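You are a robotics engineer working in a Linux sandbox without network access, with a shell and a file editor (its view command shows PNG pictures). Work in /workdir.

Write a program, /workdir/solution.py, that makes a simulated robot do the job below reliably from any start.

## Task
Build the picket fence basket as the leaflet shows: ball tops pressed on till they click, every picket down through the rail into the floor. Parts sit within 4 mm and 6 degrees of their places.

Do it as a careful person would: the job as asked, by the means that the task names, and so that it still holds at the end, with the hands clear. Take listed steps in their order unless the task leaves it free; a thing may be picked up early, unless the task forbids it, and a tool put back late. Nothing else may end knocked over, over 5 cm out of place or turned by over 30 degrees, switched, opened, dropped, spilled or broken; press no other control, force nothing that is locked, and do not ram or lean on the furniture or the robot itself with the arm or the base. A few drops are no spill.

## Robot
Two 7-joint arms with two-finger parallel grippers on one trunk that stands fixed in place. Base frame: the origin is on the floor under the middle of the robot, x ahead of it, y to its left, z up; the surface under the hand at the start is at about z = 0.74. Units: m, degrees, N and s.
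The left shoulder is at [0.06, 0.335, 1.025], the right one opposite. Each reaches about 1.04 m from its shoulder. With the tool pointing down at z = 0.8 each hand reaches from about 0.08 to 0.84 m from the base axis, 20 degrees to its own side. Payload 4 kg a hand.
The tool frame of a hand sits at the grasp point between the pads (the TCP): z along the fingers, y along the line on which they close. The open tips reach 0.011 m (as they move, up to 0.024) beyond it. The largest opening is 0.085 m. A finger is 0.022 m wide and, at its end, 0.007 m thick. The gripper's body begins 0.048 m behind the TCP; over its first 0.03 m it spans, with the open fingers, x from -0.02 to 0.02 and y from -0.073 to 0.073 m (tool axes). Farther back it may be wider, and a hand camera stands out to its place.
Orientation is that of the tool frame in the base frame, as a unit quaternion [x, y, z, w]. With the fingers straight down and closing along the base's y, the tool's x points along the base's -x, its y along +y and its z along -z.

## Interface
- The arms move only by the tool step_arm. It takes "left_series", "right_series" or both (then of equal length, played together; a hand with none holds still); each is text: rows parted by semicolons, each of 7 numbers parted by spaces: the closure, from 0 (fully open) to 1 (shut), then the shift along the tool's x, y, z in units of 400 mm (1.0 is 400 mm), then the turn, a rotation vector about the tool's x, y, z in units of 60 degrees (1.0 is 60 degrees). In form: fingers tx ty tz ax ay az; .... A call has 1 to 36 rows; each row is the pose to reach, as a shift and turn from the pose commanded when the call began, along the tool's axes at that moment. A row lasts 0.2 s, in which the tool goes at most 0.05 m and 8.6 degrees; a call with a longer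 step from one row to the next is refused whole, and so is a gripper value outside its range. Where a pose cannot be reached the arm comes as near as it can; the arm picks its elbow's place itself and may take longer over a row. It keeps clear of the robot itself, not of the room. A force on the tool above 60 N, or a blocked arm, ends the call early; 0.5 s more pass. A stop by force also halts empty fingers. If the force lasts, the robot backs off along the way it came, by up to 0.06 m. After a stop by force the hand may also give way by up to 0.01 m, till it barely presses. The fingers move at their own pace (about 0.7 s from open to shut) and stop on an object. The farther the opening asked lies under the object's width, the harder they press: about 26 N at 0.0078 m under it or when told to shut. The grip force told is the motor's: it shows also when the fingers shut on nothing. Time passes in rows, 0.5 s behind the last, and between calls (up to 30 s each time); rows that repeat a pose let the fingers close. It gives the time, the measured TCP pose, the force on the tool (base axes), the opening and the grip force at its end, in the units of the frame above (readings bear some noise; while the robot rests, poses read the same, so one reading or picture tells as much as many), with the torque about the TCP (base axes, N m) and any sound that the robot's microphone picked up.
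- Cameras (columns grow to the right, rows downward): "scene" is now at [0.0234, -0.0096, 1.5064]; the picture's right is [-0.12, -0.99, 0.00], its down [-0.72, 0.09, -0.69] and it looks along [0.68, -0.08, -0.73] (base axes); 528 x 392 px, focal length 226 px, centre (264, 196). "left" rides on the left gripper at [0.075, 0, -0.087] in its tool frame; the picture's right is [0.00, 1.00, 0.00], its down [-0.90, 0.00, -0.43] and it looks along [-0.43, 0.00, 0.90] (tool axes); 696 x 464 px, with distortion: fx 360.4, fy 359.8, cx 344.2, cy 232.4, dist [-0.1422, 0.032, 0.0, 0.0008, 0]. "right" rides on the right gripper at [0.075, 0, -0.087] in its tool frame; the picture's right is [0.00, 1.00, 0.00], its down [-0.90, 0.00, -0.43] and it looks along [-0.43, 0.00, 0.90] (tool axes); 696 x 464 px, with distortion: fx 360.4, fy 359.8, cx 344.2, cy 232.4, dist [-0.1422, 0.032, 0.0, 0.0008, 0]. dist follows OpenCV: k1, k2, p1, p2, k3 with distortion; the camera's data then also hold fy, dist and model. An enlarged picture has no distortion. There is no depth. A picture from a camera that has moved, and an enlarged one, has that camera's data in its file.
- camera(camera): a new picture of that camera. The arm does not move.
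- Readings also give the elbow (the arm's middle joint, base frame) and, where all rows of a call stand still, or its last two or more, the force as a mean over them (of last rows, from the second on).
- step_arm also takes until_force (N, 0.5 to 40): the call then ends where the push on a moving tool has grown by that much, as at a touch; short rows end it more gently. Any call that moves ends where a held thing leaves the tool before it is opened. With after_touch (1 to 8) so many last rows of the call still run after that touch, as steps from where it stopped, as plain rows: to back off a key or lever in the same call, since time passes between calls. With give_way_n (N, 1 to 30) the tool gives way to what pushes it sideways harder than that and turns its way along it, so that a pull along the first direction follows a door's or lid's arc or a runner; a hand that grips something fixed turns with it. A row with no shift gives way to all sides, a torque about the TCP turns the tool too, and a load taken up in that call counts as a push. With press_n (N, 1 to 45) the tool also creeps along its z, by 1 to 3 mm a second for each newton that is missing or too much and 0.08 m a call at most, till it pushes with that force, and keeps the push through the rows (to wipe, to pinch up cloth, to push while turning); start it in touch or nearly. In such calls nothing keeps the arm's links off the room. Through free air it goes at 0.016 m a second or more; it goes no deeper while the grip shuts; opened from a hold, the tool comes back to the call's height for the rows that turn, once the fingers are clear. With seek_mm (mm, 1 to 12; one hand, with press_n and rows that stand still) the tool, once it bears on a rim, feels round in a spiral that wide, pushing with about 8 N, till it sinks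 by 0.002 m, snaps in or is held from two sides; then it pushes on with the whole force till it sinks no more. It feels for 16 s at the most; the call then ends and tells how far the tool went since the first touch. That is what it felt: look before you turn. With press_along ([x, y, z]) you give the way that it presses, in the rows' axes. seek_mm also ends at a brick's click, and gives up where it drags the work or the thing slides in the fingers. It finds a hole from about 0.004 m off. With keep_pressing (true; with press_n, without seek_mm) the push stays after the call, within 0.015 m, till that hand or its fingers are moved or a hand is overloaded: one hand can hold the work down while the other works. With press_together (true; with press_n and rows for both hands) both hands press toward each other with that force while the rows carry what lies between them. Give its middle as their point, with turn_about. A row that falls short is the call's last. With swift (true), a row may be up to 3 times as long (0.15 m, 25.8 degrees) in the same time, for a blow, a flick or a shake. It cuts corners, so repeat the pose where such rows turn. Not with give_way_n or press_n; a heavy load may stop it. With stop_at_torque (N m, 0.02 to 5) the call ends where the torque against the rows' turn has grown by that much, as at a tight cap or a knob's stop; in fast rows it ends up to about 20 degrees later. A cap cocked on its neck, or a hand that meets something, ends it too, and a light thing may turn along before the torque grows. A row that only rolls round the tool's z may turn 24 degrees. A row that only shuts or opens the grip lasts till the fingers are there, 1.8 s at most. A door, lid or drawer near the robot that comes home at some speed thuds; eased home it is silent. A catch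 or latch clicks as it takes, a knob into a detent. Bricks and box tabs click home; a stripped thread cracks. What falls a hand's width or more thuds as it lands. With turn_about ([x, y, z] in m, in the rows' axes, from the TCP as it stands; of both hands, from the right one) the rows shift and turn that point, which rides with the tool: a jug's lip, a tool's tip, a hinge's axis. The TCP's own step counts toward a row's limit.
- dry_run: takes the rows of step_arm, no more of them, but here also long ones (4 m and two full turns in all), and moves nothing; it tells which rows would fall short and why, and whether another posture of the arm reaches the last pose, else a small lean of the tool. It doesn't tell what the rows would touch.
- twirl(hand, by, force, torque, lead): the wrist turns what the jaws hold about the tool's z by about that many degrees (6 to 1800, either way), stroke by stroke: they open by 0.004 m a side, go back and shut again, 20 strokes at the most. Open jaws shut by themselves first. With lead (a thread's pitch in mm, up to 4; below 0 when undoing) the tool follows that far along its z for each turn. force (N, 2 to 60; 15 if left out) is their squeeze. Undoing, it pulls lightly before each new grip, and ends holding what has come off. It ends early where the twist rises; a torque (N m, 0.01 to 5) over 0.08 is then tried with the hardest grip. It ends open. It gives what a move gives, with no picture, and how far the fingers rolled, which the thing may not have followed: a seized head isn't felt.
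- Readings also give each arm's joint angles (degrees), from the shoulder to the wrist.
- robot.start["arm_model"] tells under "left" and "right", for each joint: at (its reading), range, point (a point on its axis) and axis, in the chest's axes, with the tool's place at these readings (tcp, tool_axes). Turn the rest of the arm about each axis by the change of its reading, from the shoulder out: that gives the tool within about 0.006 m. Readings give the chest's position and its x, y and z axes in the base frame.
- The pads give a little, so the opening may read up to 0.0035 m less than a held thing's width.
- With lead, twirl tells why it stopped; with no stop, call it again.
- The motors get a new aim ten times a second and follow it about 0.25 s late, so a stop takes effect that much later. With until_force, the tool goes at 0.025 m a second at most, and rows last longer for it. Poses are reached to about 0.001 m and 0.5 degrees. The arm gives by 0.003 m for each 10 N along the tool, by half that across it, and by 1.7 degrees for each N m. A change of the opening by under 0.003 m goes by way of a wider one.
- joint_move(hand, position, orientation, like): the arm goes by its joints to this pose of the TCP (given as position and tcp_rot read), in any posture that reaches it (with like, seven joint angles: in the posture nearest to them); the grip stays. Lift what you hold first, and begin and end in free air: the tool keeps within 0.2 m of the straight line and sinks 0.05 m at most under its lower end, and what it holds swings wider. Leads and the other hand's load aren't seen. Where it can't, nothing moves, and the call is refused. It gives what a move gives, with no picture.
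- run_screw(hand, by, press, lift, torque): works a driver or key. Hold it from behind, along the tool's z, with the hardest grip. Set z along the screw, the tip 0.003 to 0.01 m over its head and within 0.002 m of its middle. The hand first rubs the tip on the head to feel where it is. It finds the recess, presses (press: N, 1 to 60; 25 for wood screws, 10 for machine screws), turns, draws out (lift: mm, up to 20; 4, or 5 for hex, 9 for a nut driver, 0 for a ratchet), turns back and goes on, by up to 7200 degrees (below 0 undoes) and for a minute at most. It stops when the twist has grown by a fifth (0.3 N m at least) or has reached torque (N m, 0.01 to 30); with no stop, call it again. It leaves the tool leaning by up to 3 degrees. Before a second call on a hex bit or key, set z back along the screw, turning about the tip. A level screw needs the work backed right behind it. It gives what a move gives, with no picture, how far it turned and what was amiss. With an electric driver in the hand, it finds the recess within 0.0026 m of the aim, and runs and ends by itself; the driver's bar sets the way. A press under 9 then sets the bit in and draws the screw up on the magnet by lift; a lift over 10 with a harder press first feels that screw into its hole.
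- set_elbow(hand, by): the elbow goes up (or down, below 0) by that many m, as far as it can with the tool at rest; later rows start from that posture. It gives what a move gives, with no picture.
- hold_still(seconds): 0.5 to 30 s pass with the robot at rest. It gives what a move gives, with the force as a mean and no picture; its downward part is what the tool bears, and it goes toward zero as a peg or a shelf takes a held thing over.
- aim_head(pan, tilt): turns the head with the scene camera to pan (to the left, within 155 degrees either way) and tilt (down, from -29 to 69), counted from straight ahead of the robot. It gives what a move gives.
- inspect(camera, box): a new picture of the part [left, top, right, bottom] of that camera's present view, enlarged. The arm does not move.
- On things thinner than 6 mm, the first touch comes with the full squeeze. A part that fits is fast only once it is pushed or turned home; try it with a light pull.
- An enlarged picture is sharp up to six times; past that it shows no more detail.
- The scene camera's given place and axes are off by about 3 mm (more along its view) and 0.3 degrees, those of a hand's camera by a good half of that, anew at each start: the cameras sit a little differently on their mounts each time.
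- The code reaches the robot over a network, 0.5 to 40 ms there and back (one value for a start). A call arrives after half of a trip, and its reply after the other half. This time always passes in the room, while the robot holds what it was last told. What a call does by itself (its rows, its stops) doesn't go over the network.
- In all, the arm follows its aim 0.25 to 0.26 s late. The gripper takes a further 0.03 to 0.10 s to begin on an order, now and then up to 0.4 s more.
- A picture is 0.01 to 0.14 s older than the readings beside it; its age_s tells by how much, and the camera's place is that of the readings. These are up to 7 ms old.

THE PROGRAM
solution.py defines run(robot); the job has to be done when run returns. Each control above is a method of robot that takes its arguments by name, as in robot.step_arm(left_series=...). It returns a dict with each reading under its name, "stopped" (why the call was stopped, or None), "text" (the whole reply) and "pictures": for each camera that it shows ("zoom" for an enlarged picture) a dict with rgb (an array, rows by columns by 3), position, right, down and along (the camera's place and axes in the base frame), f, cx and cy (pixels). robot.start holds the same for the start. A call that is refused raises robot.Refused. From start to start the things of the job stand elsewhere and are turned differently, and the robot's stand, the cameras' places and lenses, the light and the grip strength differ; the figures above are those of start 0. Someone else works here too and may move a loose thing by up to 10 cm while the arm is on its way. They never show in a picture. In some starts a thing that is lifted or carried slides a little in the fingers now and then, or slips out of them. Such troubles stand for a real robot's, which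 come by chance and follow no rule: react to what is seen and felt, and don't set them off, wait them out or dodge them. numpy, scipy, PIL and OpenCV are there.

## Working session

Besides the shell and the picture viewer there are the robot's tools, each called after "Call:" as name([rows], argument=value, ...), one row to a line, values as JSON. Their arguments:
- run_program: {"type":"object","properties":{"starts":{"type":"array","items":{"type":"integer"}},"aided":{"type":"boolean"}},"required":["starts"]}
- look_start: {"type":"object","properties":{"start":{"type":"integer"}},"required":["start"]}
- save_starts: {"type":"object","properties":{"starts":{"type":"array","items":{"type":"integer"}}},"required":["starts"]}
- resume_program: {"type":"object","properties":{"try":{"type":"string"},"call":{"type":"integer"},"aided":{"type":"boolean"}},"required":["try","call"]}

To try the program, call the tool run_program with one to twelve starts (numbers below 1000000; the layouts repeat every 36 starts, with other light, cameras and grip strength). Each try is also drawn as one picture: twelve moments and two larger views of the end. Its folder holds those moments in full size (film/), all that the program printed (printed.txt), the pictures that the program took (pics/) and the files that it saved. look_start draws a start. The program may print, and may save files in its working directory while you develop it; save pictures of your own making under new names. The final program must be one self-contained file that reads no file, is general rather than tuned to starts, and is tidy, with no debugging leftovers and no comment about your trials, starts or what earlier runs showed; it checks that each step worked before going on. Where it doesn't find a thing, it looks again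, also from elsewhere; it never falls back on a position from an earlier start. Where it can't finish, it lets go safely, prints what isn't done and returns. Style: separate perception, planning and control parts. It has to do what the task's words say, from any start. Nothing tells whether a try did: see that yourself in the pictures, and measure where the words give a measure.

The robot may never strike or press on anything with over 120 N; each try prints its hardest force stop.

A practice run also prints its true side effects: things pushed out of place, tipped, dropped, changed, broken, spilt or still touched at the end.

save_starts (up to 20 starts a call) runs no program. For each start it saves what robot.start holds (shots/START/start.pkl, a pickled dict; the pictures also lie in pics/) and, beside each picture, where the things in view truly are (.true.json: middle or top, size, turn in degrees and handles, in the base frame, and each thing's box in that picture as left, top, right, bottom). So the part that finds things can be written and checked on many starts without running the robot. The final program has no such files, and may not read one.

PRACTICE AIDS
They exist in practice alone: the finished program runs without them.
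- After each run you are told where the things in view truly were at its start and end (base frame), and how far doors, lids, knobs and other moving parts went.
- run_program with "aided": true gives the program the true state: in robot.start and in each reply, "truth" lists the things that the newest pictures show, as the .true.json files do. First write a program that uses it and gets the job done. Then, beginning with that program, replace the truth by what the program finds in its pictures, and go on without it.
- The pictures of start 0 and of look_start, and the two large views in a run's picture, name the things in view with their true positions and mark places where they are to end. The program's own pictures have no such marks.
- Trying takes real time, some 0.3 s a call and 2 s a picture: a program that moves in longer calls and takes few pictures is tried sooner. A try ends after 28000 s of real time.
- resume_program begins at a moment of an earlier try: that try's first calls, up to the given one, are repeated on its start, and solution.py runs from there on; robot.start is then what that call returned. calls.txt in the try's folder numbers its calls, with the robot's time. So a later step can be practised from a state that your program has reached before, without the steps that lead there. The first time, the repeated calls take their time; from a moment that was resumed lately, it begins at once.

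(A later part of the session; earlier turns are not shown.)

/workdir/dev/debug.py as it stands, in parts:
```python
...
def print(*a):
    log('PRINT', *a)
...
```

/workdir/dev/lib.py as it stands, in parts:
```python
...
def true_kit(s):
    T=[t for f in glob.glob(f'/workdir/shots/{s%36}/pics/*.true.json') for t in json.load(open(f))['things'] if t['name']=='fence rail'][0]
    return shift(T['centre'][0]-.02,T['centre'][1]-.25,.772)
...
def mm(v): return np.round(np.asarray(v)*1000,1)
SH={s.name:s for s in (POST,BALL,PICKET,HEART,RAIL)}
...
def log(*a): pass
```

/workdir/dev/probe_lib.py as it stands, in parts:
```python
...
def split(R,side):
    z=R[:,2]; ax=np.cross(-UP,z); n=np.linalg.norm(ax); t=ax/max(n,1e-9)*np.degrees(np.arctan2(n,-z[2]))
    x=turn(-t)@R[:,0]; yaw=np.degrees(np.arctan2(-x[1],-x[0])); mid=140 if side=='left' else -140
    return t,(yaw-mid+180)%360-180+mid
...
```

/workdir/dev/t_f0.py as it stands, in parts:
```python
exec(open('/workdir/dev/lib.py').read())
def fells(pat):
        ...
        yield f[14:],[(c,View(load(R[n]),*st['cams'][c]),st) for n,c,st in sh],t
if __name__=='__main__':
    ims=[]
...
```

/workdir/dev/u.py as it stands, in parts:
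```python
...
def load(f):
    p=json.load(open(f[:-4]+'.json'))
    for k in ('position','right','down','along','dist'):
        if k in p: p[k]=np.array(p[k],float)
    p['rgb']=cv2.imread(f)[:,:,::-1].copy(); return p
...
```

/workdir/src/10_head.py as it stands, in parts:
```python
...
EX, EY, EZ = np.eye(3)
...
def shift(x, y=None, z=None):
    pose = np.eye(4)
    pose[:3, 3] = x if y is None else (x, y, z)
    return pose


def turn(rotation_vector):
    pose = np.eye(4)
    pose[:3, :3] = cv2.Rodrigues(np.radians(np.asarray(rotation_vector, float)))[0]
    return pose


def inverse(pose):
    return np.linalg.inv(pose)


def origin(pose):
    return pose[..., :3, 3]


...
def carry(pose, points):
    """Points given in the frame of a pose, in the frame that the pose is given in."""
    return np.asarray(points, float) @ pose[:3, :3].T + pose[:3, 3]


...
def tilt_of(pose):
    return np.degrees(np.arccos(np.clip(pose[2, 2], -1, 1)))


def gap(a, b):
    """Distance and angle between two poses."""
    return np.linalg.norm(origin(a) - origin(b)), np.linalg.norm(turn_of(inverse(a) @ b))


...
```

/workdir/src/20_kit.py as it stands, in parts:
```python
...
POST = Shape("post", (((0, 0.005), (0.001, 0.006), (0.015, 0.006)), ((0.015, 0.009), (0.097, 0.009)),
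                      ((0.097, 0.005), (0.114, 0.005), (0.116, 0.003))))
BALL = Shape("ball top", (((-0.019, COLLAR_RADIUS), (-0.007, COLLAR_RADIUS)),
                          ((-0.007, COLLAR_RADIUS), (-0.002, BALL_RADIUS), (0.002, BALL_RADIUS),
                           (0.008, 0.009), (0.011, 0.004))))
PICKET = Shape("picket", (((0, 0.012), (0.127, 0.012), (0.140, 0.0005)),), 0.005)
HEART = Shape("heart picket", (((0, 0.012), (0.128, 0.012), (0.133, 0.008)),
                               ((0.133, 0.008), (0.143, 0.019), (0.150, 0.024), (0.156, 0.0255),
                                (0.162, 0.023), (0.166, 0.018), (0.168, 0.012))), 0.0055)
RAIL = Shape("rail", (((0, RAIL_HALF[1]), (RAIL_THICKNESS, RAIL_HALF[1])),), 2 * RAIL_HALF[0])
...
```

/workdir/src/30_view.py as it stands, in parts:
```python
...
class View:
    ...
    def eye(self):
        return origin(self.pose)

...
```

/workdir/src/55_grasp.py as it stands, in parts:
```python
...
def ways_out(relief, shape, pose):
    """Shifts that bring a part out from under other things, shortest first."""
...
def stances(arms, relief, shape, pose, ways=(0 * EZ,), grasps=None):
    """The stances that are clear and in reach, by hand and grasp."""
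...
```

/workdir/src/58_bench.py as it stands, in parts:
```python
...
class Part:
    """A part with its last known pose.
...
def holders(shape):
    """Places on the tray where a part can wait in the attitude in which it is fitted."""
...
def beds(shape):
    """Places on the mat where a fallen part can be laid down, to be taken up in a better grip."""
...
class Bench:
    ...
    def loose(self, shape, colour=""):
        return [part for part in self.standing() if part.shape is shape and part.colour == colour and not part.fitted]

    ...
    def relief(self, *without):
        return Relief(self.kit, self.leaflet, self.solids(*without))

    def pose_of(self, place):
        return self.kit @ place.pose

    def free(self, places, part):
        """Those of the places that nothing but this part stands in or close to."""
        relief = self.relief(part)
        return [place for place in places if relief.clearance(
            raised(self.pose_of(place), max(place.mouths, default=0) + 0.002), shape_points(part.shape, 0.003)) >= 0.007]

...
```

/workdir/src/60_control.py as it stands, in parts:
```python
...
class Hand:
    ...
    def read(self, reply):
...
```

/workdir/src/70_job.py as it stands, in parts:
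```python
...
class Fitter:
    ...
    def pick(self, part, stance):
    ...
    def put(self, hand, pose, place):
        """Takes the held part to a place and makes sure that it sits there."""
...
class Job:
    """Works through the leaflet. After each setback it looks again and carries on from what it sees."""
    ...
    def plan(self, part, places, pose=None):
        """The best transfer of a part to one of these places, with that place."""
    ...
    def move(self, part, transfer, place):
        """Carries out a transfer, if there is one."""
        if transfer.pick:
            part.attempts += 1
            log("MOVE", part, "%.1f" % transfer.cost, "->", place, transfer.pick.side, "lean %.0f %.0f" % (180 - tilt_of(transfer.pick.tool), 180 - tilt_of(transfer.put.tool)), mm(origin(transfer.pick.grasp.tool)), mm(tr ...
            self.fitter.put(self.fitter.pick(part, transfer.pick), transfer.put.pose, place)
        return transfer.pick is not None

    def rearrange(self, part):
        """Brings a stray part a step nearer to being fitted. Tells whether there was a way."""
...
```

```bash
cd /workdir && cat > dev/lint.py <<'E'
import ast,builtins,glob,re,sys
src=''.join(open(f).read() for f in sorted(glob.glob('/workdir/src/*.py'))) if len(sys.argv)<2 else open(sys.argv[1]).read()
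t=ast.parse(src); stored=set(dir(builtins)); loaded=set(); attrs=set(); defs=[]
for n in ast.walk(t):
    if isinstance(n,ast.Name): (loaded if isinstance(n.ctx,ast.Load) else stored).add(n.id)
    if isinstance(n,ast.arg): stored.add(n.arg)
    if isinstance(n,(ast.FunctionDef,ast.ClassDef)): stored.add(n.name); defs.append(n.name)
    if isinstance(n,ast.alias): stored.add(n.asname or n.name)
    if isinstance(n,ast.ExceptHandler): stored.add(n.name)
    if isinstance(n,ast.Attribute): attrs.add(n.attr)
print('undefined',loaded-stored); print('unused',[d for d in stored-set(dir(builtins)) if d and d not in loaded|attrs and not d.startswith('_')])
print('long',[(i+1,len(l)) for i,l in enumerate(src.split('\n')) if len(l)>120 and 'log(' not in l])
E
python dev/lint.py
cat > dev/t_plan.py <<'E'
exec(open('/workdir/dev/lib.py').read())
B=pickle.load(open('/workdir/dev/balls.pkl','rb'))
class R: start=pickle.load(open(f'/workdir/shots/0/start.pkl','rb'))
def world(kit,leaflet=None,done=0):
    job=Job(R); b=job.bench; b.kit=kit; b.leaflet=leaflet
    for a in job.mover.arms: a.bench=kit
    cols=['pink','white','white','pink','pink','white','white','red','white','pink']
    b.parts=[Part(p.shape,b.pose_of(p),place=p) for p in holders(POST)+holders(RAIL)]+[Part(HEART if c=='red' else PICKET,b.pose_of(p),c,place=p) for p,c in zip(holders(PICKET),cols)]
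    for pl in b.places[:done]:
        if pl.shape is BALL: b.parts.append(Part(BALL,np.eye(4)))
        b.loose(pl.shape,pl.colour)[0].put(b.pose_of(pl),place=pl)
    def move(part,T,place):
        if not T.pick: return False
        print('   MOVE',part,'->',str(place)[:-27],'tilt %.0f'%tilt_of(place.pose),T.pick.side,'%.1f+%.1f'%(T.pick.cost,T.put.cost),'lean %.0f %.0f'%(180-tilt_of(T.pick.tool),180-tilt_of(T.put.tool)),'way',mm(T.pick.way_out),'g',mm(origin(T.pick.grasp.tool)))
        part.put(T.put.pose,'known',place if place.mouths else None); return True
    def push(ball,stroke,picket,pick): print('   PUSH',mm(stroke.push),stroke.cost); ball.put(shift(stroke.push)@ball.pose)
    job.move=move; job.fitter.push=push
    return job
def from_state(st):
    job=world(st['kit'],st['leaflet']); b=job.bench; b.parts=[]
    for n,p,c,step in st['parts']:
        part=Part(SH[n],p,c); b.parts.append(part)
        if step is not None: part.place=min([q for q in (b.places if step else holders(part.shape)) if q.shape is part.shape],key=lambda q:gap(b.pose_of(q),p)[0])
    part=Part(SH[st['shape']],st['part'],st['colour']); b.parts.append(part)
    return job,part
def lie(shape,x,y,z,heading,tilt=90,roll=0): return shift(x/1e3,y/1e3,z/1e3)@turn(heading*EZ)@turn(tilt*EY)@turn(roll*EZ)@shift(-shape.middle*(shape is not BALL))
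def solve(job,part):
    t=time.time()
    for i in range(4):
        if part.place or (part.shape is BALL and i and tilt_of(part.pose)<5 and carry(inverse(job.bench.kit),part.middle)[0]<-.14): break
        if not job.rearrange(part): print('   NO WAY'); break
    print('   %.1fs'%(time.time()-t))
CASES=[(POST,0,(54,-36,9,130)),(POST,3,(0,0,9,30)),(POST,1,(-84,181,-11,120)),(POST,2,(0,125,-11,0)),(POST,2,(-100,250,-11,90)),(POST,2,(-88,20,-11,90)),(POST,2,(20,250,-11,0)),
  (PICKET,9,(25,-130,-17.5,0)),(PICKET,9,(3,-123,-17.5,184)),(PICKET,15,(3,-123,-17.5,184)),(PICKET,9,(-25,73,69,90,9)),(PICKET,10,(22,-105,50,90,6)),(PICKET,11,(-5,-169,54,180,43)),
  (PICKET,10,(-95,-220,-17.5,90)),(PICKET,10,(-140,-60,-17.5,45)),(PICKET,10,(0,0,2.5,90)),(PICKET,14,(-95,-170,5.5,0)),(PICKET,12,(-120,-120,-17.5,180)),(PICKET,12,(-120,-120,-17.5,0)),(HEART,18,(-130,-50,-17.5,60)),(PICKET,12,(10,0,52,0,45)),(PICKET,12,(-105,-60,45,0,22)),
  (BALL,6,(0,0,12,40,81.6)),(BALL,6,(-40,50,12,40,81.6)),(BALL,6,(40,-50,19,0,0)),(BALL,6,(-95,40,-8,140,81.6)),(BALL,6,(10,120,-8,0,81.6)),(BALL,6,(10,-120,-8,0,81.6)),(BALL,6,(100,0,-8,90,81.6))]
if __name__=='__main__':
  for k in (map(int,sys.argv[1:]) if sys.argv[1:] else range(len(CASES))):
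    shape,done,a=CASES[k]
    job=world(true_kit(13),B[13][0],done); b=job.bench
    if shape is BALL: b.parts.append(Part(BALL,np.eye(4)))
    pose=b.kit@lie(shape,*a)
    part=min([p for p in b.parts if p.shape is shape and not p.fitted],key=lambda p:gap(p.pose,pose)[0]); part.put(pose)
    print('==',k,part,done,a); solve(job,part)
E
(python dev/t_plan.py $(seq 0 14) > /tmp/a.txt 2>&1 &  timeout 560 python -u dev/t_plan.py $(seq 15 28) > /tmp/b.txt 2>&1; wait); cat /tmp/a.txt /tmp/b.txt
```

```text
undefined {'log', 'mm'}
unused ['run', 'partial']
long [(227, 123), (572, 123), (666, 121), (702, 126), (714, 121), (1164, 122), (1486, 121), (1498, 125), (1507, 125), (1681, 121), (1859, 124), (1867, 122), (1871, 126), (2172, 125)]
== 0 post 0 (54, -36, 9, 130)
   MOVE post -> post at (64, 88) tilt 0 right 5.3+5.3 lean 45 45 way [0. 0. 0.] g [ 0.  17.2 92.6]
   3.1s
== 1 post 3 (0, 0, 9, 30)
   MOVE post -> post at (-64, 88) tilt 0 left 4.9+7.8 lean 30 60 way [0. 0. 0.] g [ -0.  -18.8  62.5]
   1.3s
== 2 post 1 (-84, 181, -11, 120)
   NO WAY
   12.1s
== 3 post 2 (0, 125, -11, 0)
   NO WAY
   11.5s
== 4 post 2 (-100, 250, -11, 90)
   NO WAY
   19.3s
== 5 post 2 (-88, 20, -11, 90)
   NO WAY
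   9.3s
== 6 post 2 (20, 250, -11, 0)
   NO WAY
   15.5s
== 7 pink picket 9 (25, -130, -17.5, 0)
   NO WAY
   12.9s
== 8 white picket 9 (3, -123, -17.5, 184)
   NO WAY
   13.8s
== 9 pink picket 15 (3, -123, -17.5, 184)
   NO WAY
   10.5s
== 10 pink picket 9 (-25, 73, 69, 90, 9)
   MOVE pink picket -> picket at (-50, -170) tilt 0 right 4.9+0.1 lean 12 8 way [ -7.5 -13.    3. ] g [  0.    1.6 135.7]
   5.0s
== 11 white picket 10 (22, -105, 50, 90, 6)
   NO WAY
   4.8s
== 12 white picket 11 (-5, -169, 54, 180, 43)
   NO WAY
   17.8s
== 13 white picket 10 (-95, -220, -17.5, 90)
   NO WAY
   15.6s
== 14 pink picket 10 (-140, -60, -17.5, 45)
   NO WAY
   13.3s
== 15 white picket 10 (0, 0, 2.5, 90)
   NO WAY
   18.8s
== 16 pink picket 14 (-95, -170, 5.5, 0)
   NO WAY
   13.8s
== 17 pink picket 12 (-120, -120, -17.5, 180)
   NO WAY
   17.4s
== 18 pink picket 12 (-120, -120, -17.5, 0)
   NO WAY
   14.8s
== 19 red heart picket 18 (-130, -50, -17.5, 60)
   MOVE red heart picket -> heart picket at (-170, -84) tilt 90 right 5.3+2.0 lean 0 0 way [-13.    7.5   3. ] g [21.9  0.  30. ]
   MOVE red heart picket -> heart picket at (40, -170) tilt 0 right 11.8+8.2 lean 45 45 way [0. 0. 0.] g [ 22.6   0.  122.6]
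   34.0s
== 20 pink picket 12 (10, 0, 52, 0, 45)
   NO WAY
   16.1s
== 21 pink picket 12 (-105, -60, 45, 0, 22)
   NO WAY
   21.6s
== 22 ball top 6 (0, 0, 12, 40, 81.6)
   PUSH [-7.9  6.1  0. ] 3.5333333333333337
   NO WAY
   35.6s
== 23 ball top 6 (-40, 50, 12, 40, 81.6)
   NO WAY
   6.3s
== 24 ball top 6 (40, -50, 19, 0, 0)
   NO WAY
   16.0s
== 25 ball top 6 (-95, 40, -8, 140, 81.6)
   PUSH [ 0. 70.  0.] 5.833333333333333
   PUSH [7.1 7.1 0. ] 1.2333333333333334
   PUSH [ 9.7 -2.6  0. ] 1.6833333333333331
   NO WAY
   42.7s
== 26 ball top 6 (10, 120, -8, 0, 81.6)
   PUSH [70.  0.  0.] 5.833333333333333
   NO WAY
   18.7s
== 27 ball top 6 (10, -120, -8, 0, 81.6)
   PUSH [90.  0.  0.] 6.2
   PUSH [-2.6  9.7  0. ] 0.6333333333333333
   PUSH [-2.6  9.7  0. ] 1.6833333333333331
   PUSH [ -0. -10.   0.] 3.8337814220090594
   40.4s
== 28 ball top 6 (100, 0, -8, 90, 81.6)
   PUSH [-1.3  9.9  0. ] 2.4552026941730563
   PUSH [ 0. 10.  0.] 3.3333333333333335
   PUSH [ 0. 10.  0.] 3.3333333333333335
   PUSH [ 0. 10.  0.] 2.4344767397004823
   35.2s
```

```bash
cd /workdir && for d in runs/01[0-35]_*; do echo "$(basename $d) puts $(grep -c '^PUT' $d/log.txt) lost $(grep -c 'left the tool' $d/log.txt) $(grep -h 'Setback:\|Error' $d/log.txt | tail -1 | cut -c1-90)"; done; cat > dev/t_why.py <<'E'
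from t_plan import *
import collections
for k in map(int,sys.argv[1:]):
    shape,done,a=CASES[k]
    job=world(true_kit(13),B[13][0],done); b=job.bench
    if shape is BALL: b.parts.append(Part(BALL,np.eye(4)))
    pose=b.kit@lie(shape,*a)
    part=min([p for p in b.parts if p.shape is shape and not p.fitted],key=lambda p:gap(p.pose,pose)[0]); part.put(pose)
    r=b.relief(part); W=ways_out(r,shape,pose); S=stances(job.mover.arms,r,shape,pose,W)
    L=sorted(itertools.chain(*S.values()),key=lambda s:s.cost)
    print(k,part,a,'ways',len(W),mm(W[0]) if W else '','stances',len(L),[(round(s.cost,1),round(180-tilt_of(s.tool))) for s in L[:5]])
    stands=b.free(holders(shape),part)
    print('   beds',[round(job.plan(part,stands,b.pose_of(bed))[0].cost,1) for bed in b.free(beds(shape),part)])
E
cd dev; (python t_why.py 2 3 4 5 7 9 11 12 13 > /tmp/a.txt & python t_why.py 14 15 16 17 20 21 23 24 28 > /tmp/b.txt; wait); cat /tmp/a.txt /tmp/b.txt | sed 's/np.float64//g'
```

```text
010_start12 puts 0 lost 0 
010_start9 puts 0 lost 0 
011_start0 puts 0 lost 0 <run_path>.Setback: the arm was stopped on its way
011_start12 puts 0 lost 0 <run_path>.Setback: the arm was stopped on its way
011_start20 puts 0 lost 0 <run_path>.Setback: the arm was stopped on its way
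012_start0 puts 2 lost 0 RuntimeError: blocked
012_start12 puts 20 lost 0 
012_start20 puts 1 lost 0 RuntimeError: blocked
013_start0 puts 16 lost 0 RuntimeError: blocked
013_start1 puts 0 lost 0 <run_path>.Setback: no stroke
013_start10 puts 14 lost 1 <run_path>.Setback: the arm was stopped on its way
013_start11 puts 3 lost 0 <run_path>.Setback: no stroke
013_start20 puts 10 lost 1 <run_path>.Setback: the arm was stopped on its way
013_start3 puts 1 lost 0 <run_path>.Setback: no stroke
013_start4 puts 2 lost 0 <run_path>.Setback: no stroke
013_start5 puts 20 lost 0 
013_start6 puts 4 lost 0 RuntimeError: blocked
013_start7 puts 0 lost 0 <run_path>.Setback: no stroke
013_start8 puts 18 lost 1 <run_path>.Setback: the arm was stopped on its way
013_start9 puts 2 lost 0 RuntimeError: blocked
015_start1 puts 0 lost 0 <run_path>.Setback: an arm was stopped on its way
015_start13 puts 11 lost 0 
015_start14 puts 5 lost 2 
2 post (-84, 181, -11, 120) ways 2 [0. 0. 0.] stances 0 []
   beds [(24.1), inf, (16.8), (20.0), (25.4), inf, (41.1), inf]
3 post (0, 125, -11, 0) ways 45 [0. 0. 0.] stances 0 []
   beds [(20.1), inf, (16.5), (16.0), (21.4), inf, (41.1), inf]
4 post (-100, 250, -11, 90) ways 54 [0. 0. 0.] stances 0 []
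   beds [(20.1), inf, (16.5), (16.0), (21.4), inf, (41.1), inf]
5 post (-88, 20, -11, 90) ways 49 [0. 0. 0.] stances 0 []
   beds [(20.1), inf, (16.5), (16.0), (21.4), inf, (41.1), inf]
7 pink picket (25, -130, -17.5, 0) ways 13 [0. 0. 0.] stances 0 []
   beds [inf, inf, inf, inf, inf, inf, inf, inf, inf, inf]
9 pink picket (3, -123, -17.5, 184) ways 19 [0. 0. 0.] stances 0 []
   beds [inf, inf, inf, inf, inf, inf, inf, inf, inf, inf]
11 white picket (22, -105, 50, 90, 6) ways 23 [0. 0. 0.] stances 1 [((28.4), 39)]
   beds [inf, inf, inf, inf, inf, inf, inf, inf, inf, inf]
12 white picket (-5, -169, 54, 180, 43) ways 0  stances 0 []
   beds [inf, inf, inf, inf, inf, inf, inf, inf, inf, inf]
13 white picket (-95, -220, -17.5, 90) ways 39 [0. 0. 0.] stances 0 []
   beds [inf, inf, inf, inf, inf, inf, inf, inf, inf, inf]
14 pink picket (-140, -60, -17.5, 45) ways 81 [0. 0. 0.] stances 26 [((2.0), 0), ((2.3), 0), ((2.3), 0), ((2.4), 15), ((2.4), 15)]
   beds [inf, inf, inf, inf, inf, inf, inf, inf, inf, inf]
15 white picket (0, 0, 2.5, 90) ways 15 [0. 0. 0.] stances 0 []
   beds [inf, inf, inf, inf, inf, inf, inf, inf, inf, inf]
16 pink picket (-95, -170, 5.5, 0) ways 0  stances 0 []
   beds [inf, inf, inf, inf, inf, inf, inf, inf, inf, inf]
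17 pink picket (-120, -120, -17.5, 180) ways 47 [0. 0. 0.] stances 2 [((26.0), 0), ((26.0), 0)]
   beds [inf, inf, inf, inf, inf, inf, inf, inf, inf, inf]
20 pink picket (10, 0, 52, 0, 45) ways 1 [0. 0. 0.] stances 84 [((1.0), 0), ((1.0), 0), ((1.3), 0), ((1.3), 0), ((1.4), 15)]
   beds [inf, inf, inf, inf, inf, inf, inf, inf, inf, inf]
21 pink picket (-105, -60, 45, 0, 22) ways 80 [0. 0. 0.] stances 74 [((1.8), 23), ((1.8), 23), ((1.8), 23), ((1.8), 23), ((2.1), 23)]
   beds [inf, inf, inf, inf, inf, inf, inf, inf, inf, inf]
23 ball top (-40, 50, 12, 40, 81.6) ways 46 [15.  0.  3.] stances 0 []
   beds [inf, inf, inf, inf, (15.9), inf, inf, inf, (17.6), (15.1)]
24 ball top (40, -50, 19, 0, 0) ways 58 [0. 0. 0.] stances 0 []
   beds [inf, inf, inf, inf, (15.9), inf, inf, inf, (17.6), (15.1)]
28 ball top (100, 0, -8, 90, 81.6) ways 82 [0. 0. 0.] stances 0 []
   beds [inf, inf, inf, inf, (15.9), inf, inf, inf, (17.6), (15.1)]
```

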